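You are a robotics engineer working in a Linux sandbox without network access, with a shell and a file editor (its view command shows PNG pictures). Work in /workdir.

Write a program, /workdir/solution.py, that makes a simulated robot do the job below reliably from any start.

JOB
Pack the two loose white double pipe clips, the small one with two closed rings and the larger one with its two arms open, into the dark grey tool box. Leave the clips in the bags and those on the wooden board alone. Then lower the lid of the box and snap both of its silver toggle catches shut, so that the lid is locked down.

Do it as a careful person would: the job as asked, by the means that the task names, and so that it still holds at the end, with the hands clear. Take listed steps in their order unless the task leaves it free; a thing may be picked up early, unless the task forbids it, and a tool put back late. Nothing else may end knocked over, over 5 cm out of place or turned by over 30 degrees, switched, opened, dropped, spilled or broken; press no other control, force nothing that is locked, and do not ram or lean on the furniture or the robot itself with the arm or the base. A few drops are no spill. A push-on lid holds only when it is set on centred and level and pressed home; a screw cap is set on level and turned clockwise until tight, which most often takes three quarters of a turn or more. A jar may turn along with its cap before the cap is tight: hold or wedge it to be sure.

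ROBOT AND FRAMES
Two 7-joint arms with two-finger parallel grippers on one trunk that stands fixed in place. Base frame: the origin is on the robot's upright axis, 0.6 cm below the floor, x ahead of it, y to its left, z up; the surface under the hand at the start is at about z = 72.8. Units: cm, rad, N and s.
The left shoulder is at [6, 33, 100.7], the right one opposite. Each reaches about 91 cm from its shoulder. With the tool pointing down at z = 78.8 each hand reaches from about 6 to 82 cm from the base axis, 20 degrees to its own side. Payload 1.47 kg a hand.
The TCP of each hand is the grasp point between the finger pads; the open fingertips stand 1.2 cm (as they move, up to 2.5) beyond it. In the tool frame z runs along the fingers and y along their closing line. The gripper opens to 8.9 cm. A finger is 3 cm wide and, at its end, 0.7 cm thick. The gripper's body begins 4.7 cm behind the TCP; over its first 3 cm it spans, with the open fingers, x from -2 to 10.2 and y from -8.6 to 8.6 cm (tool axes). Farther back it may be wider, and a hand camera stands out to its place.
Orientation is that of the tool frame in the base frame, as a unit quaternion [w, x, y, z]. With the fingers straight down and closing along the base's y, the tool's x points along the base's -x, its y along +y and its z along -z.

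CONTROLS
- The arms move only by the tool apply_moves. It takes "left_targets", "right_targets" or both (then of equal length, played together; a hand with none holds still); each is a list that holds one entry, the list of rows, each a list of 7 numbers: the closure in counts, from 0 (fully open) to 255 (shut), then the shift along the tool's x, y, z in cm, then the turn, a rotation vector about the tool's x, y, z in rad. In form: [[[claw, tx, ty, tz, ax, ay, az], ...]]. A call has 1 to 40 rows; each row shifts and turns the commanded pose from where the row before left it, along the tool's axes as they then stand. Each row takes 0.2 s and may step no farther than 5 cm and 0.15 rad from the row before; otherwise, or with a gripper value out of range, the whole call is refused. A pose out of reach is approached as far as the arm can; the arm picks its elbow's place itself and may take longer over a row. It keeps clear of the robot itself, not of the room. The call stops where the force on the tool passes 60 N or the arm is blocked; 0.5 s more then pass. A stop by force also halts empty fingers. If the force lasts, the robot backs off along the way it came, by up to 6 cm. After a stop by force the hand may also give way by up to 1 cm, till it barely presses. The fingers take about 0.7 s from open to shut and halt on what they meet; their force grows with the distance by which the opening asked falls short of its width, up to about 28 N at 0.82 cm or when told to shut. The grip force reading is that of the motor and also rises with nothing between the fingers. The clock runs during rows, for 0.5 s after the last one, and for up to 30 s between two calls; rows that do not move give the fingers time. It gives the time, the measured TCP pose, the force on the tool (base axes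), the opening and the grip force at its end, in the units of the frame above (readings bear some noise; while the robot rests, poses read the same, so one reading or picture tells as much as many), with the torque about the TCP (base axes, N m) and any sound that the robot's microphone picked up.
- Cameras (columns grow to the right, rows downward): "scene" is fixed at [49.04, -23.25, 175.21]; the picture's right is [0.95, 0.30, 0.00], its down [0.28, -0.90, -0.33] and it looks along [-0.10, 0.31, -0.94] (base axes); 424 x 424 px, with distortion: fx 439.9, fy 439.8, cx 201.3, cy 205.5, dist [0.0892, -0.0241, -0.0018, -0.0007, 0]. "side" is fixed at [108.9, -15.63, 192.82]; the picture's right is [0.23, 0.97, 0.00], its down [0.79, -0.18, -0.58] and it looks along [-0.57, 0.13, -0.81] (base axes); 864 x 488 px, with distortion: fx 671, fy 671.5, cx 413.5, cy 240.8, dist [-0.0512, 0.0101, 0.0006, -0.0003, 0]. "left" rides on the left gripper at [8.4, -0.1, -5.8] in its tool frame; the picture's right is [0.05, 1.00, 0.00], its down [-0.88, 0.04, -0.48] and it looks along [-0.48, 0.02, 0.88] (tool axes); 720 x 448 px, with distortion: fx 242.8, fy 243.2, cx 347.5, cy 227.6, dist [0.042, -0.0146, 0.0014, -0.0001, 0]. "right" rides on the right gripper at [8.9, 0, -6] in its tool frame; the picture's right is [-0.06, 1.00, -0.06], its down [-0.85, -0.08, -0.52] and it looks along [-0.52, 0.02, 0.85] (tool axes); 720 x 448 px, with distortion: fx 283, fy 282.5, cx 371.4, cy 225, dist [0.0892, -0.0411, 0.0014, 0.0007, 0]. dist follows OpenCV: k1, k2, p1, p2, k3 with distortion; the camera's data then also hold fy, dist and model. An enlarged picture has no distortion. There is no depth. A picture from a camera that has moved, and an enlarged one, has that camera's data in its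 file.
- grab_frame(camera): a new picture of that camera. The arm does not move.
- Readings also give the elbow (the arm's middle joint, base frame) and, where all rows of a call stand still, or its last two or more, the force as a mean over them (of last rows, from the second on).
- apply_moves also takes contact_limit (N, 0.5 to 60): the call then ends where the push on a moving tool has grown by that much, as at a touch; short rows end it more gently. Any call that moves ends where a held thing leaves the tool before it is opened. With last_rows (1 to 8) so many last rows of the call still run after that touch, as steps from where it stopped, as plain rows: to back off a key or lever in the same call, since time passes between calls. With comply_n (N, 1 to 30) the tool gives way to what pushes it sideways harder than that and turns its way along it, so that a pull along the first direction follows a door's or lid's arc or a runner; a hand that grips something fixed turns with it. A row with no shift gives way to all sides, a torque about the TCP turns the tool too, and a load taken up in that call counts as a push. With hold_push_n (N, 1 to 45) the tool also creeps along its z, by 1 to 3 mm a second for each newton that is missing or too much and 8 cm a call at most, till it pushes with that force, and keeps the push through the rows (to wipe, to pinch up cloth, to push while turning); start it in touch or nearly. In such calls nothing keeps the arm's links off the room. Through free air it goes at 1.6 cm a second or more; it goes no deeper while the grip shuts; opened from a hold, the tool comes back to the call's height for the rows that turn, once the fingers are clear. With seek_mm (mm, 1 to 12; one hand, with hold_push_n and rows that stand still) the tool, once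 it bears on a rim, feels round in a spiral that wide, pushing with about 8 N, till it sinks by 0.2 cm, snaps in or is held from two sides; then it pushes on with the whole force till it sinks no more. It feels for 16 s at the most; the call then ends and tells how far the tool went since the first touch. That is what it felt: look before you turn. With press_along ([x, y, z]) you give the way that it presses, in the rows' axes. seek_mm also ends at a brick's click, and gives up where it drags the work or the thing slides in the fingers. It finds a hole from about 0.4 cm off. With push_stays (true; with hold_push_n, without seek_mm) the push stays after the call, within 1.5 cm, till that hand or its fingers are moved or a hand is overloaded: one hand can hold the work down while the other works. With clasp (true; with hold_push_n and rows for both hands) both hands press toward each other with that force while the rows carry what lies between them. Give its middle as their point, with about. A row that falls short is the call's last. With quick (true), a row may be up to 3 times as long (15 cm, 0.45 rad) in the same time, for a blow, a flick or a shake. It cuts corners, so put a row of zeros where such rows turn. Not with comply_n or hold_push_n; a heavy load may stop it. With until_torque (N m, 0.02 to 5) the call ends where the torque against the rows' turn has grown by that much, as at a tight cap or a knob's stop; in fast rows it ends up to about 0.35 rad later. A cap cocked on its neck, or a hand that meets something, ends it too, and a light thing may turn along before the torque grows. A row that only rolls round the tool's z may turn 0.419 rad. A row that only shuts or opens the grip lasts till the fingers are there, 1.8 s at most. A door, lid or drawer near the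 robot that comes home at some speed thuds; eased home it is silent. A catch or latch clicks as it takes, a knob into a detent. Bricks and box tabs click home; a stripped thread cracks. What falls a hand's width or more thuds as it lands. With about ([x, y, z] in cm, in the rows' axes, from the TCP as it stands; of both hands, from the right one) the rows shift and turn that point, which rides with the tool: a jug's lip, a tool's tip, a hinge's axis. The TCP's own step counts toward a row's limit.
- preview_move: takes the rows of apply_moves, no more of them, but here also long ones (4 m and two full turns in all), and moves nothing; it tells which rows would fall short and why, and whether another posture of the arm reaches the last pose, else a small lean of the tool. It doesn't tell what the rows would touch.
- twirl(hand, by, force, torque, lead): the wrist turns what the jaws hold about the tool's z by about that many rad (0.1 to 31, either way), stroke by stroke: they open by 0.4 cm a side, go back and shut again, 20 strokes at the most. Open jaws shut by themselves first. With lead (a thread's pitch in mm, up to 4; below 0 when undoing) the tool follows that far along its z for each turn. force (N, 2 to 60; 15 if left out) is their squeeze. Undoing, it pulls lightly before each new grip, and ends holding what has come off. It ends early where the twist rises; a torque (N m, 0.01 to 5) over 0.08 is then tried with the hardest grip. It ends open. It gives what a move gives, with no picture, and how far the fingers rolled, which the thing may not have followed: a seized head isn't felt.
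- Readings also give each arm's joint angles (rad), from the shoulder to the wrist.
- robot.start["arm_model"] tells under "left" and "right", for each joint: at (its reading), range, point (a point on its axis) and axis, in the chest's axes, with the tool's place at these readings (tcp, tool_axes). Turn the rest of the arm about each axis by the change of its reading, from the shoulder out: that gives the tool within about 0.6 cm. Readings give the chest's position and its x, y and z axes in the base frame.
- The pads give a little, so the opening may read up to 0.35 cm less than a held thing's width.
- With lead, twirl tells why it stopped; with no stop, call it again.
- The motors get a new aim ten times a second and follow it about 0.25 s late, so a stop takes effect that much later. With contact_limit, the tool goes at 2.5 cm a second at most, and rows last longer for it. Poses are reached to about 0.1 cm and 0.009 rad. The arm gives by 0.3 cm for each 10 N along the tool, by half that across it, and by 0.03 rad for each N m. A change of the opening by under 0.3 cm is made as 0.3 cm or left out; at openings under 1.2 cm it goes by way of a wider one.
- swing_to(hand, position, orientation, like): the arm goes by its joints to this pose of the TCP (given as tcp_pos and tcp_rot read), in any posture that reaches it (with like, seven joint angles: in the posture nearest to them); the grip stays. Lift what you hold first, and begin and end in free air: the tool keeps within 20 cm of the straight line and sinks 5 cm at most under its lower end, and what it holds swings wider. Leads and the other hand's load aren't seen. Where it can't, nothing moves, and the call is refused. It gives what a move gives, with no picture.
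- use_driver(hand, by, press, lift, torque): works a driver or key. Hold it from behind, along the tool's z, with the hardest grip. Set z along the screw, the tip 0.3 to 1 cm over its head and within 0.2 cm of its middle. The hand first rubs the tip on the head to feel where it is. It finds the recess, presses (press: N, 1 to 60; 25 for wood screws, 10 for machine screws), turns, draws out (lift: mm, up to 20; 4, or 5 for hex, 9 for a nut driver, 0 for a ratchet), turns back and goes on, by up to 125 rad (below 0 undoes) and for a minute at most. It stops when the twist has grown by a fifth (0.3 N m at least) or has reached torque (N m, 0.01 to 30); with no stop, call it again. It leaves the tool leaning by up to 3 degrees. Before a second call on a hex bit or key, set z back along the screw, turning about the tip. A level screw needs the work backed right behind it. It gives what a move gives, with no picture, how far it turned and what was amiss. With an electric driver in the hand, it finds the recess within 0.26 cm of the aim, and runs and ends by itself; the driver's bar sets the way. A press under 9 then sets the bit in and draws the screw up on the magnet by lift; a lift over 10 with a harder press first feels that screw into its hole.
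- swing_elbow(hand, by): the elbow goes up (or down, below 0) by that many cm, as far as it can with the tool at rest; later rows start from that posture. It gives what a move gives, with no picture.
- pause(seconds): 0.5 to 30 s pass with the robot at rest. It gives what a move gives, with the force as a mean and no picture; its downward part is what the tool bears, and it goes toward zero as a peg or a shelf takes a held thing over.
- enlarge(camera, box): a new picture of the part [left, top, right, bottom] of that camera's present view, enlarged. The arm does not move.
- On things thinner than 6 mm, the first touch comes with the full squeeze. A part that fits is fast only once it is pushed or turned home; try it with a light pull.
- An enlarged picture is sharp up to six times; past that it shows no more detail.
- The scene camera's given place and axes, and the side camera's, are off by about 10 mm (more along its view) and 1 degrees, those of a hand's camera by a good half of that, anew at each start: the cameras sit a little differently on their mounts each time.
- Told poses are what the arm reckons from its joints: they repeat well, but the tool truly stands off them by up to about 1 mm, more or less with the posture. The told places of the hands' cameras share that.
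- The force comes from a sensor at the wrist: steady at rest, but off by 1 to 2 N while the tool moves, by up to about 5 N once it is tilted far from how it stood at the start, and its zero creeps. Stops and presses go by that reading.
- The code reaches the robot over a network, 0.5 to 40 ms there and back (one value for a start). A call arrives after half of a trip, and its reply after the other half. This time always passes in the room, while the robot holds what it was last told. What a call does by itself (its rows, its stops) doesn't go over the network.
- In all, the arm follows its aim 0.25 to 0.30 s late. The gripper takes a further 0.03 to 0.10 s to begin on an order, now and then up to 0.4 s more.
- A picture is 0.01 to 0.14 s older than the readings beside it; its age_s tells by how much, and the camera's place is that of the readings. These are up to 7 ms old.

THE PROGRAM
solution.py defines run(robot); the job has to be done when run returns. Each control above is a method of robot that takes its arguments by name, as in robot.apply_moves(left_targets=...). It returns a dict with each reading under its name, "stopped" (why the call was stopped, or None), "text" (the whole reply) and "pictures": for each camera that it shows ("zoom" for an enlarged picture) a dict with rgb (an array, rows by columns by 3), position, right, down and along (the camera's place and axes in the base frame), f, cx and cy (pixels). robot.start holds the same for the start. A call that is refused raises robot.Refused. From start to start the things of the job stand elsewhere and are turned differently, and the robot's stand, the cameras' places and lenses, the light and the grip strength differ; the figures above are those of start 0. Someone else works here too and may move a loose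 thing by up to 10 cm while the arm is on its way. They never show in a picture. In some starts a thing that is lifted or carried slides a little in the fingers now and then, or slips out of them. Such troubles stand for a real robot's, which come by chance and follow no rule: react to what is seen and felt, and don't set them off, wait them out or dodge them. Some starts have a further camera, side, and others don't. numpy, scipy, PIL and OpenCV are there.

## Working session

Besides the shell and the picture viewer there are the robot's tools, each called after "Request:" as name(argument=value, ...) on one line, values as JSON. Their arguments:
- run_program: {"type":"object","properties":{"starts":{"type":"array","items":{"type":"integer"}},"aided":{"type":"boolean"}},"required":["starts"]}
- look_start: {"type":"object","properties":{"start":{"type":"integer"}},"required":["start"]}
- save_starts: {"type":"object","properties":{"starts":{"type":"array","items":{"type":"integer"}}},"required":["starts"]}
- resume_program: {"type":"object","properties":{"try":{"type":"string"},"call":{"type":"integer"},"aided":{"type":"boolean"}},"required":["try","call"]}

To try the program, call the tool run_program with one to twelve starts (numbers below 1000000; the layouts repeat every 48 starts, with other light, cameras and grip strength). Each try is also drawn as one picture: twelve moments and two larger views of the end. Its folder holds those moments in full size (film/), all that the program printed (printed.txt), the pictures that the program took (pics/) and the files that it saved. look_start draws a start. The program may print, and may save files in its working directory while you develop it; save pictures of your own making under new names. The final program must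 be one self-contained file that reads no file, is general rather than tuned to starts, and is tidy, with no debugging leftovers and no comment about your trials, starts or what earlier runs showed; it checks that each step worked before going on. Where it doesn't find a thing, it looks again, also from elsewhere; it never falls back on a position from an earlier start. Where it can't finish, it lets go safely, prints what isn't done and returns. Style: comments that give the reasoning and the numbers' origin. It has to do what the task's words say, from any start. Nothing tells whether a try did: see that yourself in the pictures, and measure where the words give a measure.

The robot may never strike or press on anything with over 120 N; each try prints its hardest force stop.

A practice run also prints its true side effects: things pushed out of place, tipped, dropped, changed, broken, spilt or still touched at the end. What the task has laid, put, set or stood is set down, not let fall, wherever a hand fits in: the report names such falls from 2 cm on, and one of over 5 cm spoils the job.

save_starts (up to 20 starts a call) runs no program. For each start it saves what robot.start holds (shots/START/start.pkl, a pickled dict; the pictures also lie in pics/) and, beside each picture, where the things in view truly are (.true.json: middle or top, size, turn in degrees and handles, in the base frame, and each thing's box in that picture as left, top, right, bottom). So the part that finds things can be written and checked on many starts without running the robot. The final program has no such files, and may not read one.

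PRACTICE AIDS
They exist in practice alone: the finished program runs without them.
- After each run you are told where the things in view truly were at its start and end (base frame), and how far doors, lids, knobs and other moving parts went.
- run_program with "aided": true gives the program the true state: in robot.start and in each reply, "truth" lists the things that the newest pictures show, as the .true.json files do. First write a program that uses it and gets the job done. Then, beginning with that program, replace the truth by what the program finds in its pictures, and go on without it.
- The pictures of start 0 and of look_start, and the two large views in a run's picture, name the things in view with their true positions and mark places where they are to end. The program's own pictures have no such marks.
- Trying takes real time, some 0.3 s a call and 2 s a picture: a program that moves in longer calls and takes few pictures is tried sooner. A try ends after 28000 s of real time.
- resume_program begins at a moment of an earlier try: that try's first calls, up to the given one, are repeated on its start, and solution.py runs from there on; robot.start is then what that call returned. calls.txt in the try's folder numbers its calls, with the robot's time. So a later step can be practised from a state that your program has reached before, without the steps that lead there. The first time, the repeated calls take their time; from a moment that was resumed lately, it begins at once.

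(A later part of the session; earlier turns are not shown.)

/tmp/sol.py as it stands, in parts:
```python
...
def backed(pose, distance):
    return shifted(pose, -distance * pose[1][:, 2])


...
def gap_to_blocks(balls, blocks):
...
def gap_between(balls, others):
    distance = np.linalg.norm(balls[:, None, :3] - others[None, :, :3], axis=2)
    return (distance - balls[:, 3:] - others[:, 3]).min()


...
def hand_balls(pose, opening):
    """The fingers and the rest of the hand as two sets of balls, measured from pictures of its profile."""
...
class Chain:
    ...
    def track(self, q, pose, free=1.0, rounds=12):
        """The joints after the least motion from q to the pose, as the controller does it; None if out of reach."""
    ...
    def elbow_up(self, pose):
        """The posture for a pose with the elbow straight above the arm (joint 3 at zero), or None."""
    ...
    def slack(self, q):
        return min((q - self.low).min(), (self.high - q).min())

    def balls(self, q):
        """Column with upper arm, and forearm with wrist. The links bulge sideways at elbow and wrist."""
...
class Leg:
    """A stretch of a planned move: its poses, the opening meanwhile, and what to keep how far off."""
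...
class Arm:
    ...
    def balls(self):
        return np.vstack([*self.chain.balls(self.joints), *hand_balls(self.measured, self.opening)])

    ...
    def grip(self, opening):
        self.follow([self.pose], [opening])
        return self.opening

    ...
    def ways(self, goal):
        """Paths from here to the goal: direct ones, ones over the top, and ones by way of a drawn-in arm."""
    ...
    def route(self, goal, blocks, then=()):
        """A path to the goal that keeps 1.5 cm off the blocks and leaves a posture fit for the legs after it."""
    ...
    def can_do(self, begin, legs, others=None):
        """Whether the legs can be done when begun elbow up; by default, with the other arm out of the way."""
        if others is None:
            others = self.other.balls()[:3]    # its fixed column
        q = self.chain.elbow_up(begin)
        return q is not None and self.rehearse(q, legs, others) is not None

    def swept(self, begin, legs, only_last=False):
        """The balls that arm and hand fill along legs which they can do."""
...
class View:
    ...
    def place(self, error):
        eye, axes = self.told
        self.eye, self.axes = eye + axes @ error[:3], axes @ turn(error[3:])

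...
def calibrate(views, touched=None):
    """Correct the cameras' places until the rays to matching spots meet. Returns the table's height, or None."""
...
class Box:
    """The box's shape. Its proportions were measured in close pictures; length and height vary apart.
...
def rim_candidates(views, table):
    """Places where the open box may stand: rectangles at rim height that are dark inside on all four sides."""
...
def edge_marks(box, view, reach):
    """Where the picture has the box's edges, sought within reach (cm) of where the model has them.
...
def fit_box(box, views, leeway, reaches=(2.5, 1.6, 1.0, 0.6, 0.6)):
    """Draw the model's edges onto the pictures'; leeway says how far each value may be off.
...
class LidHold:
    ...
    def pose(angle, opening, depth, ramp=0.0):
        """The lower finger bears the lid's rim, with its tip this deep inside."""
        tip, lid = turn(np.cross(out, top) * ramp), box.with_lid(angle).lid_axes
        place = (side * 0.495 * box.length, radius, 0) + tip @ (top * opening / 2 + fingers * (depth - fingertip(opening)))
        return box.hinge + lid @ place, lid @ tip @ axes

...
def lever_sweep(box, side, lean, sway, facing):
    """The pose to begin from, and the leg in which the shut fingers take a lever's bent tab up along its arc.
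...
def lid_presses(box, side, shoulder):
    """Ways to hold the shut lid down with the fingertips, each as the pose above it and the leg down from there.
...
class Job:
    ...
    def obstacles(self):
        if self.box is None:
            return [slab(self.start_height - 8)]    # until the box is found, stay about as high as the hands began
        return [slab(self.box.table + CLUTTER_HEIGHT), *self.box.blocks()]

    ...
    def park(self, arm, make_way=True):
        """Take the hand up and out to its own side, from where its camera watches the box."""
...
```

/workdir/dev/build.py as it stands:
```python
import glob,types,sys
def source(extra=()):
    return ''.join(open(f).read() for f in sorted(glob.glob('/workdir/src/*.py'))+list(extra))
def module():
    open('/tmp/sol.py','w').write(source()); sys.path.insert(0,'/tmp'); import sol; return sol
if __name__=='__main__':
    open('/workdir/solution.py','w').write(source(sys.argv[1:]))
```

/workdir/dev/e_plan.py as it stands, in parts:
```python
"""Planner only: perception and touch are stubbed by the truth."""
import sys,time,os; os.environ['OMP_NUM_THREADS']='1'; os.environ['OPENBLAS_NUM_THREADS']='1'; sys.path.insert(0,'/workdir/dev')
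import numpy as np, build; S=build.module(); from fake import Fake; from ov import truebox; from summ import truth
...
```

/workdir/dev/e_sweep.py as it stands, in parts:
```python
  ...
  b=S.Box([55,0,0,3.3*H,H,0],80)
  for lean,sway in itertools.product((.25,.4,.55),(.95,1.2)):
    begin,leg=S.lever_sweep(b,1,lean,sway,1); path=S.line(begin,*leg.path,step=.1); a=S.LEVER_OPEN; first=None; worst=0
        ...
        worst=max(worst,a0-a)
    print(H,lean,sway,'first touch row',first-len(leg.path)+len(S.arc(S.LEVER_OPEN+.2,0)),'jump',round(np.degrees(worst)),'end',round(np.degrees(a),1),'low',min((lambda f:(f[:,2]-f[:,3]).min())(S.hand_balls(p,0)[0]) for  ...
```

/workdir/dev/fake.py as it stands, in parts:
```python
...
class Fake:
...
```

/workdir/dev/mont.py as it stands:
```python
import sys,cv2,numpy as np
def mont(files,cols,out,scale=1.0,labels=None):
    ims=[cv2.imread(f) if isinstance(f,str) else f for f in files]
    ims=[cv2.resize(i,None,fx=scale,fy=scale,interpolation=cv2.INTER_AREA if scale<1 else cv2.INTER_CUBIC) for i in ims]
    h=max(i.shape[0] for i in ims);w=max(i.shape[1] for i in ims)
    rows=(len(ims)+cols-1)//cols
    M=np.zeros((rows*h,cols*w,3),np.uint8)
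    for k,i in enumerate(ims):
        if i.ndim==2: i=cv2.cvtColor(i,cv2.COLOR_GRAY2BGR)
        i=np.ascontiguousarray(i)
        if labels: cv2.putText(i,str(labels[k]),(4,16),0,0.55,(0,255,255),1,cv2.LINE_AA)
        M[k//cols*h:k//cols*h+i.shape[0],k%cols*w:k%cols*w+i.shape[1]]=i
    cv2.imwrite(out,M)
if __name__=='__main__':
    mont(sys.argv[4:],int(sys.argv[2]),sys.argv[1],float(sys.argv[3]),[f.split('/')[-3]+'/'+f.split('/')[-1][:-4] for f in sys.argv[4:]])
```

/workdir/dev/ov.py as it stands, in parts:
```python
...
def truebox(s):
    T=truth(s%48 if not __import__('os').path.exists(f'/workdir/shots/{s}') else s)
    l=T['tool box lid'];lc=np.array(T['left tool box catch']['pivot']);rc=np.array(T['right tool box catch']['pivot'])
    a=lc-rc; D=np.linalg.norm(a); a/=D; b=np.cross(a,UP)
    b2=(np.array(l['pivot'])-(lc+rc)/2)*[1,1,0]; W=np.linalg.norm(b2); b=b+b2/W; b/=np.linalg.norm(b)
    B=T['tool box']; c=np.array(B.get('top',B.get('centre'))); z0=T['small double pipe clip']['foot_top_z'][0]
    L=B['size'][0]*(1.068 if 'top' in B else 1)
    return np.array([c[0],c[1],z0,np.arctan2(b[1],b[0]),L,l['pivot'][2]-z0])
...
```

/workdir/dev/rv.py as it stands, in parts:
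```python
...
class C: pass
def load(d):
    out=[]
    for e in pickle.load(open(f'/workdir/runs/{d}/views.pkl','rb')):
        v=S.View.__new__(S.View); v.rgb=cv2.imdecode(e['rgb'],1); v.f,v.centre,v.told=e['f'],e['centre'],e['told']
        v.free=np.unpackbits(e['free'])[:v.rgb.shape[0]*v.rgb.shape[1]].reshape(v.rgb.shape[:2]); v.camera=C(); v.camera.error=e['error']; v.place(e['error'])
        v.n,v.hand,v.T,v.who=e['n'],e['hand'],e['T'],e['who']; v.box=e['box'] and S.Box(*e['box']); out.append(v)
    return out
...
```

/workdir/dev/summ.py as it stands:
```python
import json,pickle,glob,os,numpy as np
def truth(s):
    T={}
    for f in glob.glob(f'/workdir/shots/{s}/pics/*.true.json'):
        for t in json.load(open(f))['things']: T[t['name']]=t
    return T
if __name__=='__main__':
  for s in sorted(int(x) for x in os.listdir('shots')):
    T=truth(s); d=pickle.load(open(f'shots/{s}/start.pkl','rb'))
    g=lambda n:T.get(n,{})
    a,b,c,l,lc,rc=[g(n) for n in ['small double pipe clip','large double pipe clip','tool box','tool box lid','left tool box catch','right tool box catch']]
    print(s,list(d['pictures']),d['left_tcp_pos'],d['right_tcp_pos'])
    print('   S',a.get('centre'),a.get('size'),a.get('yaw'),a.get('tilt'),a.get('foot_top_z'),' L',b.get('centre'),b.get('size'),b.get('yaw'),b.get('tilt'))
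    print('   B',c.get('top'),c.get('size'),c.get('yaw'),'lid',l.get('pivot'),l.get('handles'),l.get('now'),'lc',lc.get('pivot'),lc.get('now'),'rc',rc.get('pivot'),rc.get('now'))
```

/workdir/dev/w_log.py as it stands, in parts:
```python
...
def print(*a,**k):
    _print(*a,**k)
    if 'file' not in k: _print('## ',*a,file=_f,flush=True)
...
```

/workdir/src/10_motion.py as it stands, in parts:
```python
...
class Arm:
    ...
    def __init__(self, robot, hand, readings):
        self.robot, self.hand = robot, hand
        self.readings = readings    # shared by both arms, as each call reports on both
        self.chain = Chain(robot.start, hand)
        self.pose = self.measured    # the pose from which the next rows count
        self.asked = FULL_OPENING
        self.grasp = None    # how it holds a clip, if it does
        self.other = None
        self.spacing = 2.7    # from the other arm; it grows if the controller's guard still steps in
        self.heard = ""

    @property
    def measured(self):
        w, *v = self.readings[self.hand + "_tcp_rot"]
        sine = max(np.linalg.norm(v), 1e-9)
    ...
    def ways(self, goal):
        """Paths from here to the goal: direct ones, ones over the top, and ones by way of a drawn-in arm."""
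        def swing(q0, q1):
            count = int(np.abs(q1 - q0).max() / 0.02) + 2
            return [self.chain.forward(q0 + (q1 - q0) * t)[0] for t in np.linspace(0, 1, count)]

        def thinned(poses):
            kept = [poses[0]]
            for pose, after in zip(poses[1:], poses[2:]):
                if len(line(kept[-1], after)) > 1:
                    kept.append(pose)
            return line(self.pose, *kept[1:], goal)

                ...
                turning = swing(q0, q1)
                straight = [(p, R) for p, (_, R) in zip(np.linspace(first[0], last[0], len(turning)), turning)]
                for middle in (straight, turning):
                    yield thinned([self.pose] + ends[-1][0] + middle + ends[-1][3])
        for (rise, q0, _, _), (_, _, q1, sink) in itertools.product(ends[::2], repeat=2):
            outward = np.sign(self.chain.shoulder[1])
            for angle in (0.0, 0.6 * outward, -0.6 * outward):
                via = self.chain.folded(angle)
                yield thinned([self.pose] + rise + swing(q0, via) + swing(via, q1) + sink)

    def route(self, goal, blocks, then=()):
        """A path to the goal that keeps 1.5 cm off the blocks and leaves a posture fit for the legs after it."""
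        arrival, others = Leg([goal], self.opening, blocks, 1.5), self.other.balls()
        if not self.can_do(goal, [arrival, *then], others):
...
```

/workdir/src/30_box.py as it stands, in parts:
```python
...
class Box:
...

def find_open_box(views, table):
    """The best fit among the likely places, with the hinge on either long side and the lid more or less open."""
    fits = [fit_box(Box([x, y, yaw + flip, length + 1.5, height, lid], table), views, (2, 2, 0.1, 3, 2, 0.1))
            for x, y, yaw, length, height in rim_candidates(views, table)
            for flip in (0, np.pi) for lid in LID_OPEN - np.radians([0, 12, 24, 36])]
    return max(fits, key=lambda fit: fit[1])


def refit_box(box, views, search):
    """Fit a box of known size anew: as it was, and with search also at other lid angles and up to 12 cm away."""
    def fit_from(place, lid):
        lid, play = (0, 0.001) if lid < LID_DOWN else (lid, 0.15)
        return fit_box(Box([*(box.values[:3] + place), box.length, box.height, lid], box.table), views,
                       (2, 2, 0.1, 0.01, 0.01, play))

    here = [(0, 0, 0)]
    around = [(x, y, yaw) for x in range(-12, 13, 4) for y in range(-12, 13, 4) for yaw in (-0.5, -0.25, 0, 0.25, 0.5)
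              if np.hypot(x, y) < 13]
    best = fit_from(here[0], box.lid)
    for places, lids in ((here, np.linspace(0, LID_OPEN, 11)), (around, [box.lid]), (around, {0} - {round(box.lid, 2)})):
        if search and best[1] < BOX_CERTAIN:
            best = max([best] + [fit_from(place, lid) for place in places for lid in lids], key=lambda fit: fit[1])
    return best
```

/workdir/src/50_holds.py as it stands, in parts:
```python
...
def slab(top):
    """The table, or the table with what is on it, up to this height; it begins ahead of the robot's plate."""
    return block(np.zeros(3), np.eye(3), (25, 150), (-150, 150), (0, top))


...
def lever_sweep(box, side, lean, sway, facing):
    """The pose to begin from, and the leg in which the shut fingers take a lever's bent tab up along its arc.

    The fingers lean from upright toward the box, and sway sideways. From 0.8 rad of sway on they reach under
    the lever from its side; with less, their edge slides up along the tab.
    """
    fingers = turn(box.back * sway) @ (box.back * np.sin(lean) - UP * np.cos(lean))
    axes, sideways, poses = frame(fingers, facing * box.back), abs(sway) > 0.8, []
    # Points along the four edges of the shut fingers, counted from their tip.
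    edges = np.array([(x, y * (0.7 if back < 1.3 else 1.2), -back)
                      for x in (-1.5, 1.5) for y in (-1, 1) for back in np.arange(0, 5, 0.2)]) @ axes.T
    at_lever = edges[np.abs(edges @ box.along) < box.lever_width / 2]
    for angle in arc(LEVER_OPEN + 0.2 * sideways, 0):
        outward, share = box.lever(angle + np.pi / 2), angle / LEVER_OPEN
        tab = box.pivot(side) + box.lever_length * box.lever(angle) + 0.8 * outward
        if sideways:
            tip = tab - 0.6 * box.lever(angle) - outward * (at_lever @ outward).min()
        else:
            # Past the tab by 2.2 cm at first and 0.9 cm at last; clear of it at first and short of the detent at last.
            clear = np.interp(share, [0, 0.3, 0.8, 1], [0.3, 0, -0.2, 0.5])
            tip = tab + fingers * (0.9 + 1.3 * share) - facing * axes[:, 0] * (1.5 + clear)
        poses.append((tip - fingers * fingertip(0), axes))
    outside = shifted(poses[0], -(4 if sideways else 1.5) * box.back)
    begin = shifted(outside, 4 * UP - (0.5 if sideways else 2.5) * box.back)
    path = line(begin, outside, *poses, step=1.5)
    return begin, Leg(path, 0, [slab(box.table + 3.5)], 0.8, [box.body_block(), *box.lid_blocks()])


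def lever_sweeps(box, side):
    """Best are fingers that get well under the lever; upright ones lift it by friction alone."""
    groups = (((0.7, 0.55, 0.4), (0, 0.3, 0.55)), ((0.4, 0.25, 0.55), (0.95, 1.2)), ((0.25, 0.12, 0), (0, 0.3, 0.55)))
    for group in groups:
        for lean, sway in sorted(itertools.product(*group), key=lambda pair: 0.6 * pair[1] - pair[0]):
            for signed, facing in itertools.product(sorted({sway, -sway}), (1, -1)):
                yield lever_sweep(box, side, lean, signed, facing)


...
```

```bash
cd /workdir && sed -n '1,75p' runs/029_start14423/log.txt | grep -v "picture\|raise_elbow" | sed 's/  */ /g; s/ [SLB]=[^ ]*//g' | cut -c1-220 | tail -42; echo; grep PREVIEW runs/029_start14423/log.txt | sed 's/.*(row [0-9]*: //; s/;.*//' | sort | uniq -c
```

```text
 > match_clips small flat [ 33.92 -18.46 79.54] yaw 100 len 7.0 like 0.93 con 0.83 (0.6s)
21 t36 pack/pick/approach_clip R 21 [ 34.28 -20.51 98.48] F [ 0.3 -0.2 0.1] op 8.89 
 > approach_clip w 2.99 cost 0.00 z [ 0. 0. -1.] x [ 0.17 -0.98 0. ] (3.8s)
22 t37 pack/pick R 2 [ 34.25 -20.56 90.79] F [ 0.3 -0.1 0.5] op 8.89 
 > match_clips small flat [ 33.81 -18.29 79.54] yaw 100 len 7.2 like 0.83 con 0.81 (0.2s)
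24 t39 pack/pick/grip R 1 [ 34.24 -20.58 90.79] F [ 0.3 -0.3 0.3] op 4.81 
25 t39 pack/pick/feel R 1 [ 34.35 -20.47 88.34] F [ 0.2 -0.1 0.1] op 4.81 
26 t45 pack/pick/feel R 29 [ 34.27 -20.48 81.36] F [ 0.4 -0.1 0.3] op 4.81 STOP:the force on the tool changed by 
 > feel -0.46 (0.0s)
27 t46 pack/pick R 1 [ 34.28 -20.49 81.76] F [0.3 0.1 0.2] op 4.81 
28 t47 pack/pick/grip R 1 [ 34.29 -20.5 81.76] F [ 0.2 -0.1 0.1] op 3.07
 > calibrate 79.08318623269197 (2.6s)
 > learn_table [ 39.62 13.03 179.92 41.93 12.49 97.82] z79.08 sup 0.00 (2.7s)
29 t51 pack/pick R 7 [ 34.17 -20.57 98.49] F [ 0.5 -0.1 0. ] op 3.07
31 t59 pack/carry_to_box R 31 [40.77 1.28 99.58] F [ 0.3 -0.1 -0.2] op 3.04
 > refit_box [ 39.65 12.62 178.32 41.92 12.49 92.81] z79.08 sup 0.71 (0.1s)
35 t61 box_has_stayed/inspect_box/aim L 4 [ 44.95 33.14 126.54] F [-0.2 0.3 0.6] op 8.89 
37 t65 box_has_stayed/inspect_box/aim R 18 [ 42.98 -9.43 126.12] F [ 0.4 -0.1 0.2] op 3.07
 > refit_box [ 39.79 13.11 179.92 41.93 12.49 60.55] z79.08 sup 0.74 (0.8s)
41 t69 carry_to_box/inspect_box/aim L 1 [ 45.06 33.34 126.46] F [ 0. -0.2 0.6] op 8.89 
43 t70 carry_to_box/inspect_box/aim R 1 [ 43.04 -9.06 126.09] F [ 0.3 -0.1 0.2] op 3.07
 > refit_box [ 39.77 13.13 179.85 41.93 12.48 60.3 ] z79.08 sup 0.72 (0.1s)
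47 t73 carry_to_box/inspect_box/aim L 1 [ 45.06 33.33 126.44] F [ 0. -0.3 0.5] op 8.89
49 t73 carry_to_box/inspect_box/aim R 1 [ 43.13 -9.24 126.11] F [ 0.4 -0.1 0.2] op 3.07
 > refit_box [ 39.73 13.12 179.85 41.93 12.48 60.28] z79.08 sup 0.72 (0.1s)
## Setback: the box is out of reach.
52 t74 regroup/grip R 1 [ 43.11 -9.22 126.11] F [0.4 0. 0.3] op 3.07 
54 t75 pack/inspect_box/aim L 1 [ 45.03 33.21 126.54] F [-0.3 -0.1 0.4] op 8.89 
56 t76 pack/inspect_box/aim R 1 [ 43.12 -9.22 126.11] F [ 0.4 -0.2 0.4] op 3.07 
 > refit_box [ 39.75 13.13 179.91 41.93 12.47 60.36] z79.08 sup 0.72 (0.1s)
60 t79 carry_to_box/inspect_box/aim L 1 [ 45.06 33.33 126.53] F [ 0. -0.1 0.2] op 8.89 
62 t80 carry_to_box/inspect_box/aim R 1 [ 43.14 -9.12 126.1 ] F [0.5 0. 0.3] op 3.07
 > refit_box [ 39.74 13.13 179.92 41.93 12.47 60.33] z79.08 sup 0.77 (0.1s)
66 t83 carry_to_box/inspect_box/aim L 1 [ 45.06 33.32 126.54] F [ 0. -0.2 0.3] op 8.89 
68 t84 carry_to_box/inspect_box/aim R 1 [ 43.01 -9.21 126.11] F [ 0.6 -0.1 0.3] op 3.07
 > refit_box [ 39.76 13.14 179.97 41.94 12.47 60.67] z79.08 sup 0.76 (0.1s)
72 t86 carry_to_box/inspect_box/aim L 1 [ 45.05 33.29 126.44] F [ 0. -0.1 0.3] op 8.89 
74 t87 carry_to_box/inspect_box/aim R 1 [ 43.15 -9.1 126.07] F [ 0.5 -0.1 0.2] op 3.07
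 > refit_box [ 39.75 13.1 179.92 41.94 12.47 60.3 ] z79.08 sup 0.75 (0.1s)
## Setback: the box is out of reach.
77 t88 regroup/grip R 1 [ 43.14 -9.11 126.08] F [ 0.5 -0.1 0.3] op 3.07 
79 t89 pack/inspect_box/aim L 1 [ 45.08 33.33 126.55] F [0.2 0. 0.4] op 8.89 
```

```bash
cd /workdir && grep -B14 -m1 "out of reach" runs/029_start14427/log.txt | sed 's/  */ /g; s/ [SLB]=[^ ]*//g' | cut -c1-220; grep -h PREVIEW runs/0{17,18,19,2}*/log.txt | sed 's/.*(row [0-9]*: //; s/;.*//' | sort | uniq -c
```

```text
124 t202 snap/ease_off R 2 [40.54 22.02 93.48] F [ 0. -0.3 -0.3] op 0.0 cr=0.0
125 t203 snap/ease_off R 1 [39.21 21.92 92.46] F [-0.2 -0.1 -0.1] op 0.0 
126 t204 snap/ease_off L 2 [61.13 27.86 98.54] F [ 0.2 -0.3 0.1] op 0.0
127 t205 snap/ease_off L 2 [ 61.49 27.88 101.94] F [0.1 0.5 0.1] op 0.0 
129 t208 snap/inspect_box/aim L 10 [ 39.08 51.22 125.32] F [ 0. -0.6 0.1] op 0.0 
130 t209 snap/inspect_box/grip L 1 [ 39.17 51.14 125.31] F [-0.3 -0.9 -0.2] op 8.88 
132 t212 snap/inspect_box/aim R 9 [ 40.58 11.65 122.06] F [-0.1 0.2 0. ] op 0.0 
133 t214 snap/inspect_box/grip R 1 [ 40.56 11.77 122. ] F [ 0.1 -0.4 0. ] op 8.88 
134 snap/inspect_box/picture left 
135 snap/inspect_box/picture right 
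 > refit_box [53.26 37.81 13.96 41.18 12.02 0.06] z78.10 sup 0.99 (0.1s)
137 t216 approach_catch/park/aim L 3 [ 36.68 43.41 121.27] F [-0.1 -0.3 -0.1] op 8.88 
138 t217 snap/approach_catch/grip L 1 [ 36.69 43.4 121.32] F [-0.2 -0.7 -0.3] op 0.0 
139 t218 snap/approach_catch/grip R 1 [ 40.56 11.78 122. ] F [ 0. -0.3 -0.2] op 0.0 
## Setback: a catch is out of reach.
     36 the arm would meet the other arm
```

Request:
save_starts(starts=[14423,14427,20016,20017,20018,20019,20020,20021,20022,20023,20024,20025,20026,20027,20028,20029,20030,20031,20032,20033])

```text
shots/14423: start.pkl, pics/000_scene.true.json, pics/000_right.true.json, pics/000_left.true.json, pics/000_side.true.json
shots/14427: start.pkl, pics/000_scene.true.json, pics/000_right.true.json, pics/000_left.true.json, pics/000_side.true.json
shots/20016: start.pkl, pics/000_scene.true.json, pics/000_right.true.json, pics/000_left.true.json, pics/000_side.true.json
shots/20017: start.pkl, pics/000_scene.true.json, pics/000_right.true.json, pics/000_left.true.json, pics/000_side.true.json
shots/20018: start.pkl, pics/000_scene.true.json, pics/000_right.true.json, pics/000_left.true.json, pics/000_side.true.json
shots/20019: start.pkl, pics/000_scene.true.json, pics/000_right.true.json, pics/000_left.true.json, pics/000_side.true.json
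shots/20020: start.pkl, pics/000_scene.true.json, pics/000_right.true.json, pics/000_left.true.json, pics/000_side.true.json
shots/20021: start.pkl, pics/000_scene.true.json, pics/000_right.true.json, pics/000_left.true.json, pics/000_side.true.json
shots/20022: start.pkl, pics/000_scene.true.json, pics/000_right.true.json, pics/000_left.true.json, pics/000_side.true.json
shots/20023: start.pkl, pics/000_scene.true.json, pics/000_right.true.json, pics/000_left.true.json, pics/000_side.true.json
shots/20024: start.pkl, pics/000_scene.true.json, pics/000_right.true.json, pics/000_left.true.json, pics/000_side.true.json
shots/20025: start.pkl, pics/000_scene.true.json, pics/000_right.true.json, pics/000_left.true.json, pics/000_side.true.json
shots/20026: start.pkl, pics/000_scene.true.json, pics/000_right.true.json, pics/000_left.true.json, pics/000_side.true.json
shots/20027: start.pkl, pics/000_scene.true.json, pics/000_right.true.json, pics/000_left.true.json, pics/000_side.true.json
shots/20028: start.pkl, pics/000_scene.true.json, pics/000_right.true.json, pics/000_left.true.json, pics/000_side.true.json
shots/20029: start.pkl, pics/000_scene.true.json, pics/000_right.true.json, pics/000_left.true.json, pics/000_side.true.json
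shots/20030: start.pkl, pics/000_scene.true.json, pics/000_right.true.json, pics/000_left.true.json, pics/000_side.true.json
shots/20031: start.pkl, pics/000_scene.true.json, pics/000_right.true.json, pics/000_left.true.json, pics/000_side.true.json
shots/20032: start.pkl, pics/000_scene.true.json, pics/000_right.true.json, pics/000_left.true.json, pics/000_side.true.json
shots/20033: start.pkl, pics/000_scene.true.json, pics/000_right.true.json, pics/000_left.true.json, pics/000_side.true.json
```

```bash
cd /workdir && python3 -c "print(20016%48)"; grep -n "def truebox" -A12 dev/ov.py; grep -n "def truth" -A8 dev/summ.py
```

```text
0
6:def truebox(s):
7-    T=truth(s%48 if not __import__('os').path.exists(f'/workdir/shots/{s}') else s)
8-    l=T['tool box lid'];lc=np.array(T['left tool box catch']['pivot']);rc=np.array(T['right tool box catch']['pivot'])
9-    a=lc-rc; D=np.linalg.norm(a); a/=D; b=np.cross(a,UP)
10-    b2=(np.array(l['pivot'])-(lc+rc)/2)*[1,1,0]; W=np.linalg.norm(b2); b=b+b2/W; b/=np.linalg.norm(b)
11-    B=T['tool box']; c=np.array(B.get('top',B.get('centre'))); z0=T['small double pipe clip']['foot_top_z'][0]
12-    L=B['size'][0]*(1.068 if 'top' in B else 1)
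13-    return np.array([c[0],c[1],z0,np.arctan2(b[1],b[0]),L,l['pivot'][2]-z0])
14-def rect(f,o,e1,e2,r1,r2,S=22):
15-    c=json.load(open(f+'.json')); im=cv2.imread(f+'.png')
16-    X,Z=np.meshgrid(np.arange(r1[0],r1[1],1/S),np.arange(r2[1],r2[0],-1/S)); P=o+X[...,None]*e1+Z[...,None]*e2-c['position']
17-    u=c['cx']+c['f']*(P@c['right'])/(P@c['along']); v=c['cy']+c['f']*(P@c['down'])/(P@c['along'])
18-    o=cv2.remap(im,u.astype('f4'),v.astype('f4'),cv2.INTER_CUBIC); o=(255*(o/255)**.7).astype('u1'); g=o.copy()
2:def truth(s):
3-    T={}
4-    for f in glob.glob(f'/workdir/shots/{s}/pics/*.true.json'):
5-        for t in json.load(open(f))['things']: T[t['name']]=t
6-    return T
7-if __name__=='__main__':
8-  for s in sorted(int(x) for x in os.listdir('shots')):
9-    T=truth(s); d=pickle.load(open(f'shots/{s}/start.pkl','rb'))
10-    g=lambda n:T.get(n,{})
```

Request:
save_starts(starts=[20034,20035,20036,20037,20038,20039,20040,20041,20042,20043,20044,20045,20046,20047,20048,20049,20050,20051,20087,20135])

```text
shots/20034: start.pkl, pics/000_scene.true.json, pics/000_right.true.json, pics/000_left.true.json, pics/000_side.true.json
shots/20035: start.pkl, pics/000_scene.true.json, pics/000_right.true.json, pics/000_left.true.json, pics/000_side.true.json
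shots/20036: start.pkl, pics/000_scene.true.json, pics/000_right.true.json, pics/000_left.true.json, pics/000_side.true.json
shots/20037: start.pkl, pics/000_scene.true.json, pics/000_right.true.json, pics/000_left.true.json, pics/000_side.true.json
shots/20038: start.pkl, pics/000_scene.true.json, pics/000_right.true.json, pics/000_left.true.json, pics/000_side.true.json
shots/20039: start.pkl, pics/000_scene.true.json, pics/000_right.true.json, pics/000_left.true.json, pics/000_side.true.json
shots/20040: start.pkl, pics/000_scene.true.json, pics/000_right.true.json, pics/000_left.true.json, pics/000_side.true.json
shots/20041: start.pkl, pics/000_scene.true.json, pics/000_right.true.json, pics/000_left.true.json, pics/000_side.true.json
shots/20042: start.pkl, pics/000_scene.true.json, pics/000_right.true.json, pics/000_left.true.json, pics/000_side.true.json
shots/20043: start.pkl, pics/000_scene.true.json, pics/000_right.true.json, pics/000_left.true.json, pics/000_side.true.json
shots/20044: start.pkl, pics/000_scene.true.json, pics/000_right.true.json, pics/000_left.true.json, pics/000_side.true.json
shots/20045: start.pkl, pics/000_scene.true.json, pics/000_right.true.json, pics/000_left.true.json, pics/000_side.true.json
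shots/20046: start.pkl, pics/000_scene.true.json, pics/000_right.true.json, pics/000_left.true.json, pics/000_side.true.json
shots/20047: start.pkl, pics/000_scene.true.json, pics/000_right.true.json, pics/000_left.true.json, pics/000_side.true.json
shots/20048: start.pkl, pics/000_scene.true.json, pics/000_right.true.json, pics/000_left.true.json, pics/000_side.true.json
shots/20049: start.pkl, pics/000_scene.true.json, pics/000_right.true.json, pics/000_left.true.json, pics/000_side.true.json
shots/20050: start.pkl, pics/000_scene.true.json, pics/000_right.true.json, pics/000_left.true.json, pics/000_side.true.json
shots/20051: start.pkl, pics/000_scene.true.json, pics/000_right.true.json, pics/000_left.true.json, pics/000_side.true.json
shots/20087: start.pkl, pics/000_scene.true.json, pics/000_right.true.json, pics/000_left.true.json, pics/000_side.true.json
shots/20135: start.pkl, pics/000_scene.true.json, pics/000_right.true.json, pics/000_left.true.json, pics/000_side.true.json
```

```bash
cd /workdir && cat > /tmp/a.py <<'E'
import sys,os; sys.path.insert(0,'/workdir/dev')
from rv import *
for s in sorted(int(x) for x in os.listdir('shots')):
    if s>=48 and os.path.exists(f'shots/{s%48}'):
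        d=(truebox(s)-truebox(s%48))*[1,1,1,57,1,1]
        if np.abs(d[[0,1,3]]).max()>1.5: print(s,s%48,d)
print(len(os.listdir('shots')))
E
python3 /tmp/a.py; ls runs | cut -c1-3 | uniq -c | paste -sd' '; cat dev/e_fit.py | head -30; cat dev/data.py | head -30
```

```text
14423 23 [-10.1   -0.3    0.    -0.02  -2.99  -0.7 ]
20087 23 [ 9.5  -3.2  -7.3   0.03 -6.73 -1.8 ]
81
      1 003       1 004       3 006       2 007       2 008      12 009       3 010       3 011       1 012       6 013       5 014       1 015       1 017       5 018      12 019       4 020       6 021       1 022       1 023       1 024       6 025       1 026      12 027       1 028       7 029
import sys,time,cv2; sys.path.insert(0,'/workdir/dev')
from data import *; import build; S=build.module(); from mont import mont; from ov import truebox
np.set_printoptions(precision=2,suppress=True,linewidth=200)
def diff(B,tb,lid=105):
    d=B.values-[*tb[[0,1,3,4,5]],np.radians(lid)]; d[2]=(np.degrees(d[2])+180)%360-180; d[5]=np.degrees(d[5]); return d
if __name__=='__main__':
  for s in STARTS:
    V,z,T=cviews(S,s,6,False); tb=truebox(s); t=time.time()
    F=sorted(S.find_open_box(V[:6],z),key=lambda f:-f[1]); t=time.time()-t
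    V,z,T=cviews(S,s); B,q=S.fit_box(S.Box(F[0][0].values,z),V,(2,2,.1,3,2,.05),(1,.6,.6))
    print(s,diff(F[0][0],tb),np.array([f[1] for f in F[:3]]),diff(B,tb),f'{q:.2f} {t:.1f}')
import pickle,glob,numpy as np
def load(s,run='009'):
    return pickle.load(open(f'/workdir/runs/{run}_start{s}/data.pkl','rb'))
STARTS=[0,1,3,4,6,7,21,25,27,34,35,82]
class R0:
    def __init__(s,start): s.start=start
def views(S,s,run='009'):
    D=load(s,run); st=D['start']; rd=dict(st)
    A={h:S.Arm(R0(st),h,rd) for h in ('left','right')}
    C={h:S.Camera(st['pictures'][h],A[h].measured) for h in A}
    V=[]
    for d in D['data']:
        if d['cam'] not in A: continue
        rd.update(d['rd']); a=A[d['cam']]; o=A['left' if d['cam']=='right' else 'right']
        v=S.View(d['pic'],C[d['cam']],np.vstack([*S.hand_balls(a.measured,a.opening),o.balls()])); v.tag=d['tag']; V.append(v)
    return V,C,{t['name']:t for t in st['truth']}
def cviews(S,s,n=9,touch=True):
    V,C,T=views(S,s); z,e=pickle.load(open('/workdir/dev/cal.pkl','rb'))[s,n,touch]
    for h in C: C[h].error=e[h]
    for v in V: v.place(v.camera.error)
    return V,z,T
```

```bash
cd /workdir && time timeout 570 python3 dev/e_plan.py 14423 14427 20087 20135 20043 20039 2>&1 | cut -c1-250;  timeout 400 python3 dev/e_plan.py -k -q $(seq 20016 20051) 2>&1 | cut -c1-250
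```

```text
14423 [39. 13.] -0 r0.0 r0.0 d10 r-clamp(-1.0,0.0,-1.0) l(0.6,0.0)h0.28,0.1,0.0 l(0.5,-0.7)h0.28,0.1,0.2 T167 cpu4
14427 [53. 37.] 14 r0.2 r0.6 d3 l-pinch(1.0,0.6,1.0,0.95) r-clamp(-1.0,0.0,-1.0) r(0.6,-0.0)h0.28,0.1,0.0 !!a catch is out of reach T145 cpu7
20087 [59. 10.] -0 r0.0 r0.0 d11 r-clamp(-1.0,0.0,-1.0) r(0.6,-0.0)h0.28,0.1,0.0 r(0.6,-0.0)h0.28,0.1,0.0 T141 cpu3
20135 [50. 13.] -0 r0.0 r0.0 d11 r-clamp(-1.0,0.0,-1.0) l(0.6,0.0)h0.28,0.1,0.0 l(0.5,-0.7)h0.28,0.1,0.5 T165 cpu6
20043 [53. 37.] 14 r0.2 r0.6 d3 l-pinch(1.0,0.6,1.0,0.95) r-clamp(-1.0,0.0,-1.0) r(0.6,-0.0)h0.28,0.1,0.0 r(0.2,-0.5)h0.28,0.1,0.5 T161 cpu6
20039 [49. 13.] -0 r0.0 r0.0 d11 r-clamp(-1.0,0.0,-1.0) l(0.6,0.0)h0.28,0.1,0.0 l(0.5,-0.7)h0.28,0.1,0.5 T165 cpu6
real	0m19.010s
user	0m31.729s
sys	0m0.332s
```

```bash
cd /workdir && cat > dev/e_flip.py <<'E'
import sys,os; os.environ['OMP_NUM_THREADS']='1'; sys.path.insert(0,'/workdir/dev')
from rv import *
cv2.setNumThreads(1)
def one(d):
    V=load(d); later={v.hand:v.camera.error for v in V[::-1] if v.box}
    first=next(v for v in V if v.box); later[first.hand]=first.camera.error
    W=[v for v in V if not v.box]
    cams={h:C() for h in later}
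    for c in cams.values(): c.error=np.zeros(6)
    for v in W: v.camera=cams[v.hand]; v.place(v.camera.error)
    z=S.calibrate(W); o=[]
    for x,y,yaw,L,H in S.rim_candidates(W,z):
      for flip in (0,np.pi):
        for lid in S.LID_OPEN-np.radians([0,12,24,36]):
            b,s=S.fit_box(S.Box([x,y,yaw+flip,L+1.5,H,lid],z),W,(2,2,.1,3,2,.1)); n=sum(len(S.edge_marks(b,v,.6)[0]) for v in W)
            tb=truebox(int(d.split('start')[1])); ok=np.hypot(*(b.values[:2]-tb[:2]))<2 and np.cos(b.values[2]-tb[3])>.99 and abs(b.lid-S.LID_OPEN)<.06
            o.append((ok,s,n))
    return d,np.array(o)
if __name__=='__main__':
    from multiprocessing import Pool
    L=[d for d in sorted(os.listdir('/workdir/runs')) if d[:3] in('027','029','018')]
    with Pool(2) as p: R=dict(p.map(one,L))
    pickle.dump(R,open('/tmp/flip.pkl','wb'))
    for d,o in R.items():
        ok=o[:,0]>0; e=(o[:,1]-.4)*o[:,2]
        print(d[9:],'share %.2f/%.2f n %d evid %d/%d'%(o[ok,1].max(),o[~ok,1].max(),o[ok,2].mean(),e[ok].max(),e[~ok].max()) if ok.any() else 'NONE',end=' | ')
E
timeout 500 python3 dev/e_flip.py
```

```text
16 share 0.85/0.72 n 230 evid 102/77 | 19 share 0.86/0.67 n 191 evid 88/52 | 22 share 0.82/0.70 n 213 evid 89/68 | 23 share 0.74/0.63 n 219 evid 74/45 | 7 share 0.87/0.62 n 236 evid 111/49 | 10590 share 0.85/0.70 n 193 evid 86/62 | 11552 share 0.85/0.68 n 197 evid 89/58 | 12514 share 0.91/0.72 n 134 evid 67/44 | 13475 share 0.82/0.74 n 211 evid 89/73 | 1923 share 0.89/0.68 n 239 evid 116/68 | 2884 share 0.86/0.65 n 254 evid 115/64 | 3846 share 0.81/0.64 n 233 evid 96/59 | 5768 share 0.86/0.73 n 185 evid 83/64 | 6741 share 0.87/0.74 n 222 evid 104/80 | 7705 share 0.80/0.61 n 268 evid 107/55 | 8669 share 0.85/0.68 n 199 evid 90/59 | 960 share 0.85/0.70 n 217 evid 98/67 | 13475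 share 0.82/0.74 n 210 evid 89/74 | 14407 share 0.82/0.66 n 168 evid 70/36 | 14419 share 0.79/0.64 n 227 evid 87/51 | 14423 share 0.73/0.73 n 208 evid 68/36 | 14427 share 0.86/0.75 n 196 evid 89/70 | 14434 share 0.86/0.75 n 129 evid 59/46 | 2884 share 0.85/0.68 n 253 evid 113/72 | 
```

```bash
cd /workdir && python3 - <<'E'
import sys; sys.path.insert(0,'dev'); from ed import sub, between
sub('src/30_box.py',
'''def find_open_box(views, table):
''','''def best_fit(fits, views):
    """The fit with most edges borne out beyond chance (0.4). By its share alone, a lid put out of sight might win."""
    return max(fits, key=lambda fit: (fit[1] - 0.4) * sum(len(edge_marks(fit[0], view, 0.6)[0]) for view in views))


def find_open_box(views, table):
''',
'''    return max(fits, key=lambda fit: fit[1])
''','''    return best_fit(fits, views)
''',
'''            best = max([best] + [fit_from(place, lid) for place in places for lid in lids], key=lambda fit: fit[1])
''','''            best = best_fit([best] + [fit_from(place, lid) for place in places for lid in lids], views)
''')
E
cat > dev/e_catch.py <<'E'
import sys,os,itertools; os.environ['OMP_NUM_THREADS']='1'; sys.path.insert(0,'/workdir/dev')
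import numpy as np, build; S=build.module(); from fake import Fake; from ov import truebox
np.set_printoptions(precision=2,suppress=True,linewidth=200)
s=int(sys.argv[1]); side=int(sys.argv[2]); r=Fake(S,s); j=S.Job(r); tb=truebox(s); b=j.box=S.Box([*tb[[0,1,3,4,5]],0],tb[2])
for arm in j.arms:
  for lean in (0,.12,.25,.4,.55,.7):
    o=[]
    for sway in (-1.4,-1.2,-.95,-.75,-.55,-.3,0,.3,.55,.75,.95,1.2,1.4):
        t='.'
        for f in (1,-1):
            begin,leg=S.lever_sweep(b,side,lean,sway,f)
            if arm.can_do(begin,[leg]):
                taken=arm.swept(begin,[leg]); p=next((p for p in S.lid_presses(b,side,arm.other.chain.shoulder) if arm.other.can_do(p[0],p[1:],taken)),None)
                if p: h=(S.backed(p[1].path[-1],-2.5)[0]-b.foot)@b.axes/b.length; t='%.2f'%(h[0]*side)
                elif t=='.': t='x'
        o.append(t.rjust(5))
    print(arm.hand[0],'%.2f'%lean,*o)
E
python3 dev/e_catch.py 14427 -1; grep -h -B1 "HEARD:click" runs/0{18,19,2}*/log.txt | grep " snap [LR]" | sed 's/.*F \[\([^]]*\)\].*/\1/' | awk '{print int(sqrt($1*$1+$2*$2))}' | paste - - | awk '{print ($1>$2?$1:$2)}' | sort -n | paste -sd' '
```

```text
l 0.00     .     .     .     .     .     x     .     x     .     .     .     .     .
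l 0.12     .     .     .     x     x     .     .     .     .     .     .     .     .
l 0.25     .     .     x     x     .     .     .     .     .     .     x     .     .
l 0.40     .     .     x     .     .     .     .     .     .     .     .     .     .
l 0.55     .     .     .     .     .     .     .     .     .     .     .     .     .
l 0.70     .     .     .     .     .     .     .     .     .     .     .     .     .
r 0.00     .     .     .     .     .     .     .     .     .     .     .     .     .
r 0.12     .     .     .     .     .     .     .     .     .  0.28     .     .     .
r 0.25     .     .     .     .     .     .     .     .  0.28  0.28     .     .     .
r 0.40     .     .     .     .     .     .     .     .  0.28  0.28     .     .     .
r 0.55     .     .     .     .     .     .     .     .     x  0.28     .     .     .
r 0.70     .     .     .     .     .     .     .     .     .     .     .     .     .
4 6 6 8 8 8 9 10 10 11 11 11 11 11 11 12 12 12 13 13 14 14 14 14 14 14 14 15 15 15 15 16 16 16 16 17 17 17 17 17 17 18 18 19 19 20 20 20 20 20 20 21 21 22 22 22 22 22 22 22 22 23 23 23 24 24 25 30
```

```bash
cd /workdir && cat > /tmp/a.py <<'E'
exec(open('/workdir/dev/e_catch.py').read().split('for arm in j.arms')[0])
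j.park(j.left); j.park(j.right); arm=j.right; j.left.grip(0); arm.grip(0)
print(j.left.pose[0],j.left.joints)
for lean,sway,f in itertools.product((.25,.4,.55),(.55,.75),(1,-1)):
    begin,leg=S.lever_sweep(b,side,lean,sway,f)
    if arm.can_do(begin,[leg]):
        q=arm.chain.elbow_up(begin); A=np.vstack([*arm.chain.balls(q),*S.hand_balls(begin,0)]); O=j.left.balls()
        d=np.linalg.norm(A[:,None,:3]-O[None,:,:3],axis=2)-A[:,3:]-O[:,3]
        print(lean,sway,f,q,'gap',d.min().round(1),np.unravel_index(d.argmin(),d.shape)[1],'obst',S.gap_to_blocks(A[3:],j.obstacles()).round(1),arm.can_do(begin,[S.Leg([begin],0,j.obstacles(),1.5),leg],O),bool(arm.route(begin,j.obstacles(),[leg])),bool(arm.route(begin,j.obstacles())))
E
python3 /tmp/a.py 14427 -1
```

```text
[ 36.68  43.32 121.38] [-0.17 -0.95 -0.23  2.32  0.17  1.13  0.16]
0.25 0.55 -1 [ 1.27  0.85  0.    1.19  0.12  0.51 -2.14] gap 4.3 2 obst 3.8 True False True
0.25 0.75 -1 [ 1.28  0.8   0.    1.36  0.55  0.24 -2.5 ] gap 3.7 2 obst 3.8 True True True
0.4 0.55 -1 [ 1.28  0.83  0.    1.26 -0.23  0.39 -1.82] gap 3.1 2 obst 3.5 True False False
0.4 0.75 -1 [ 1.27  0.8   0.    1.43 -0.04  0.08 -1.92] gap 3.5 2 obst 3.5 True False False
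0.55 0.55 -1 [ 1.29  0.84  0.    1.27 -0.66  0.38 -1.41] gap 2.7 2 obst 3.2 True False False
0.55 0.75 -1 [ 1.23  0.83  0.    1.35 -0.98  0.13 -1.02] gap 3.2 2 obst 3.2 True False False
```

```bash
cd /workdir && cat > /tmp/a.py <<'E'
exec(open('/workdir/dev/e_catch.py').read().split('for arm in j.arms')[0])
j.park(j.left); j.park(j.right); arm=j.right; j.left.grip(0); arm.grip(0); O=j.left.balls()
print(arm.joints)
for lean,sway,f in ((.4,.55,-1),(.25,.55,-1)):
    begin,leg=S.lever_sweep(b,side,lean,sway,f); print('goal',arm.chain.elbow_up(begin))
    for path in itertools.islice(arm.ways(begin),9):
        q=arm.joints; g=[]
        for p in path+leg.path:
            q=arm.chain.track(q,p)
            if q is None: break
            A=np.vstack([*arm.chain.balls(q),*S.hand_balls(p,0)]); g.append((S.gap_between(A,O),S.gap_to_blocks(A[3:],j.obstacles()),arm.chain.slack(q)))
            if p is path[-1]: qa=q
        g=np.array(g); n=len(path); print(n,len(g),g[:n].min(0),g[:n].argmin(0),g[n-1] if len(g)>=n else '',g[n:].min(0) if len(g)>n else '',qa)
E
python3 /tmp/a.py 14427 -1
```

```text
[-1.13 -0.57  0.    2.07  1.11  2.06 -0.24]
goal [ 1.28  0.83  0.    1.26 -0.23  0.39 -1.82]
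34 61 [-1.51  3.55  0.18] [33 33 33] [-1.51  3.55  0.18] [-2.09 -1.97  0.13] [-1.17 -1.52  1.49  1.17  1.8   1.05 -2.54]
37 64 [ 4.69 -2.96  0.49] [36 29  0] [4.69 3.55 0.59] [ 5.31 -1.97  0.25] [ 0.86  0.97  0.7   1.19 -1.06  0.61 -1.42]
44 71 [-0.04  0.74  0.31] [43 41  6] [-0.04  3.55  0.34] [-0.08 -1.97  0.28] [-1.5  -0.91  2.61  1.24  0.55  0.44 -2.27]
50 77 [ 4.69 -0.04  0.38] [49 45  4] [4.69 3.55 0.57] [ 5.31 -1.97  0.23] [ 0.75  1.07  0.96  1.17 -1.31  0.74 -1.37]
38 65 [-0.98  2.    0.22] [37 35  8] [-0.98  3.55  0.48] [-1.07 -1.97  0.24] [-1.31 -1.07  2.23  1.19  1.04  0.6  -2.47]
goal [ 1.27  0.85  0.    1.19  0.12  0.51 -2.14]
33 60 [1.33 3.84 0.21] [32 32 32] [1.33 3.84 0.21] [ 0.82 -1.98  0.  ] [-1.26 -1.49  1.47  1.11  1.89  1.21 -2.6 ]
37 64 [ 4.35 -2.5   0.48] [36 29  0] [4.35 3.84 0.55] [ 5.29 -1.98  0.05] [ 0.85  0.98  0.7   1.15 -0.76  0.63 -1.7 ]
42 69 [2.99 1.2  0.31] [41 39  6] [2.99 3.84 0.38] [ 2.87 -1.98  0.04] [-1.53 -0.94  2.57  1.15  0.79  0.64 -2.46]
52 79 [4.35 0.32 0.38] [51 49  4] [4.35 3.84 0.52] [ 5.29 -1.98  0.03] [ 0.75  1.08  0.95  1.12 -1.03  0.73 -1.61]
38 65 [2.75 2.51 0.22] [37 35  8] [2.75 3.84 0.39] [ 2.6  -1.98  0.02] [-1.39 -1.05  2.26  1.12  1.11  0.76 -2.57]
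```

```bash
cd /workdir && python3 - <<'E'
import sys; sys.path.insert(0,'dev'); from ed import sub, between
sub('src/10_motion.py',
'''        """Paths from here to the goal: direct ones, ones over the top, and ones by way of a drawn-in arm."""
''','''        """Paths from here to the goal: direct, over the top, by way of a drawn-in arm, and last by chance detours."""
''',
'''                yield thinned([self.pose] + rise + swing(q0, via) + swing(via, q1) + sink)
''','''                yield thinned([self.pose] + rise + swing(q0, via) + swing(via, q1) + sink)
        for rise, q0, q1, sink in ends[:1] * 24 + ends[1:] * 4:
            via = (q0 + q1) / 2 + self.chance.normal(0, [0.4, 0.4, 0, 0.4, 0.4, 0.4, 0.4])
            yield thinned([self.pose] + rise + swing(q0, via) + swing(via, q1) + sink)
''',
'''        self.heard = ""

    @property
''','''        self.heard = ""
        self.chance = np.random.default_rng(0)

    @property
''')
E
sed -i 's/itertools.product((.25,.4,.55),(.95,1.2))/itertools.product((.12,.25,.4,.55),(.55,.75))/; s/S.LEVER_OPEN+.2,0/S.LEVER_OPEN,0/' dev/e_sweep.py; python3 dev/e_sweep.py | cut -c1-60;  timeout 570 python3 dev/e_plan.py -k 14427 20043 27 19 2>&1 | cut -c1-250
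```

```text
10.7 0.12 0.55 first touch row 2 jump 4 end 3.2 low 6.0
10.7 0.12 0.75 first touch row 2 jump 3 end 2.9 low 6.200000
10.7 0.25 0.55 first touch row 2 jump 3 end 2.7 low 5.700000
10.7 0.25 0.75 first touch row 1 jump 3 end 1.8 low 6.0
10.7 0.4 0.55 first touch row 1 jump 3 end 2.1 low 5.4000000
10.7 0.4 0.75 first touch row 1 jump 4 end 0.6 low 5.7000000
10.7 0.55 0.55 first touch row 1 jump 2 end 0.9 low 5.200000
10.7 0.55 0.75 first touch row 0 jump 2 end -1.1 low 5.5
14.3 0.12 0.55 first touch row 2 jump 3 end 2.4 low 9.099999
14.3 0.12 0.75 first touch row 2 jump 3 end 2.1 low 9.299999
14.3 0.25 0.55 first touch row 1 jump 3 end 2.1 low 8.799999
14.3 0.25 0.75 first touch row 1 jump 3 end 1.5 low 9.099999
14.3 0.4 0.55 first touch row 1 jump 3 end 1.5 low 8.5
14.3 0.4 0.75 first touch row 1 jump 2 end 0.6 low 8.7999999
14.3 0.55 0.55 first touch row 0 jump 1 end 0.6 low 8.299999
14.3 0.55 0.75 first touch row 0 jump 1 end -0.2 low 8.59999
14427 [53. 37.] 14 l-pinch(1.0,0.6,1.0,0.95) r-clamp(-1.0,0.0,-1.0) r(0.6,-0.0)h0.28,0.1,0.0 r(0.2,-0.5)h0.28,0.1,0.5 T128 cpu7
20043 [53. 37.] 14 l-pinch(1.0,0.6,1.0,0.95) r-clamp(-1.0,0.0,-1.0) r(0.6,-0.0)h0.28,0.1,0.0 r(0.2,-0.5)h0.28,0.1,0.5 T124 cpu7
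27 [53. 37.] 14 l-pinch(1.0,0.6,1.0,0.95) r-clamp(-1.0,0.0,-1.0) r(0.6,-0.0)h0.28,0.1,0.0 r(0.2,-0.5)h0.28,0.1,0.5 T125 cpu5
19 [49. 28.] 10 r-clamp(-1.0,0.0,-1.0) r(0.6,0.0)h0.28,0.1,0.0 r(0.1,-0.5)h0.28,0.1,0.0 T92 cpu2
```

```bash
cd /workdir && python3 - <<'E'
import sys; sys.path.insert(0,'dev'); from ed import sub, between
sub('src/50_holds.py',
'''    groups = (((0.7, 0.55, 0.4), (0, 0.3, 0.55)), ((0.4, 0.25, 0.55), (0.95, 1.2)), ((0.25, 0.12, 0), (0, 0.3, 0.55)))
    for group in groups:
''','''    sways = 0, 0.3, 0.55, 0.75
    for group in (((0.7, 0.55, 0.4), sways), ((0.4, 0.25, 0.55), (0.95, 1.2)), ((0.25, 0.12, 0), sways)):
''','slab(box.table + 3.5)','slab(box.table + 3)')
E
timeout 100 python3 dev/e_plan.py -k 14427 19 4 23 7 34 2>&1 | cut -c1-250; for k in 1 2 3; do timeout 170 python3 dev/e_plan.py -k -q -s$k $(seq 20016 20051) 14423 1000; done
```

```text
14427 [53. 37.] 14 l-pinch(1.0,0.6,1.0,0.95) r-clamp(-1.0,0.0,-1.0) r(0.6,-0.0)h0.28,0.1,0.0 r(0.4,-0.6)h0.28,0.1,0.0 T129 cpu9
19 [49. 28.] 10 r-clamp(-1.0,0.0,-1.0) r(0.6,0.0)h0.28,0.1,0.0 r(0.1,-0.5)h0.28,0.1,0.0 T92 cpu3
4 [49. 13.] -5 r-clamp(-1.0,0.0,-1.0) l(0.6,0.0)h0.28,0.1,0.0 r(0.4,-0.5)h0.28,0.1,0.0 T101 cpu6
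23 [50. 13.] -0 r-clamp(-1.0,0.0,-1.0) l(0.6,0.0)h0.28,0.1,0.0 r(0.4,-0.6)h0.28,0.1,0.0 T101 cpu6
7 [50. -6.] 156 l-clamp(-1.0,0.0,-1.0) r(0.4,0.6)h0.28,0.1,0.0 r(0.5,0.0)h0.28,0.1,0.0 T98 cpu1
34 [50.  2.] 176 l-clamp(-1.0,0.0,-1.0) l(0.0,0.0)h0.20,0.1,0.5 r(0.4,0.7)h0.28,0.1,0.0 T94 cpu2
20035 [46. 30.] 19 l-clamp(1.0,0.0,1.0) r(0.6,0.0)h0.28,0.1,0.0 !!a catch is out of reach T80 cpu4
20043 [52. 40.] 7 l-pinch(1.0,0.6,1.0,0.95) r-clamp(-1.0,0.0,-1.0) r(0.5,-0.0)h0.28,-0.1,0.2 !!a catch is out of reach T97 cpu10
```

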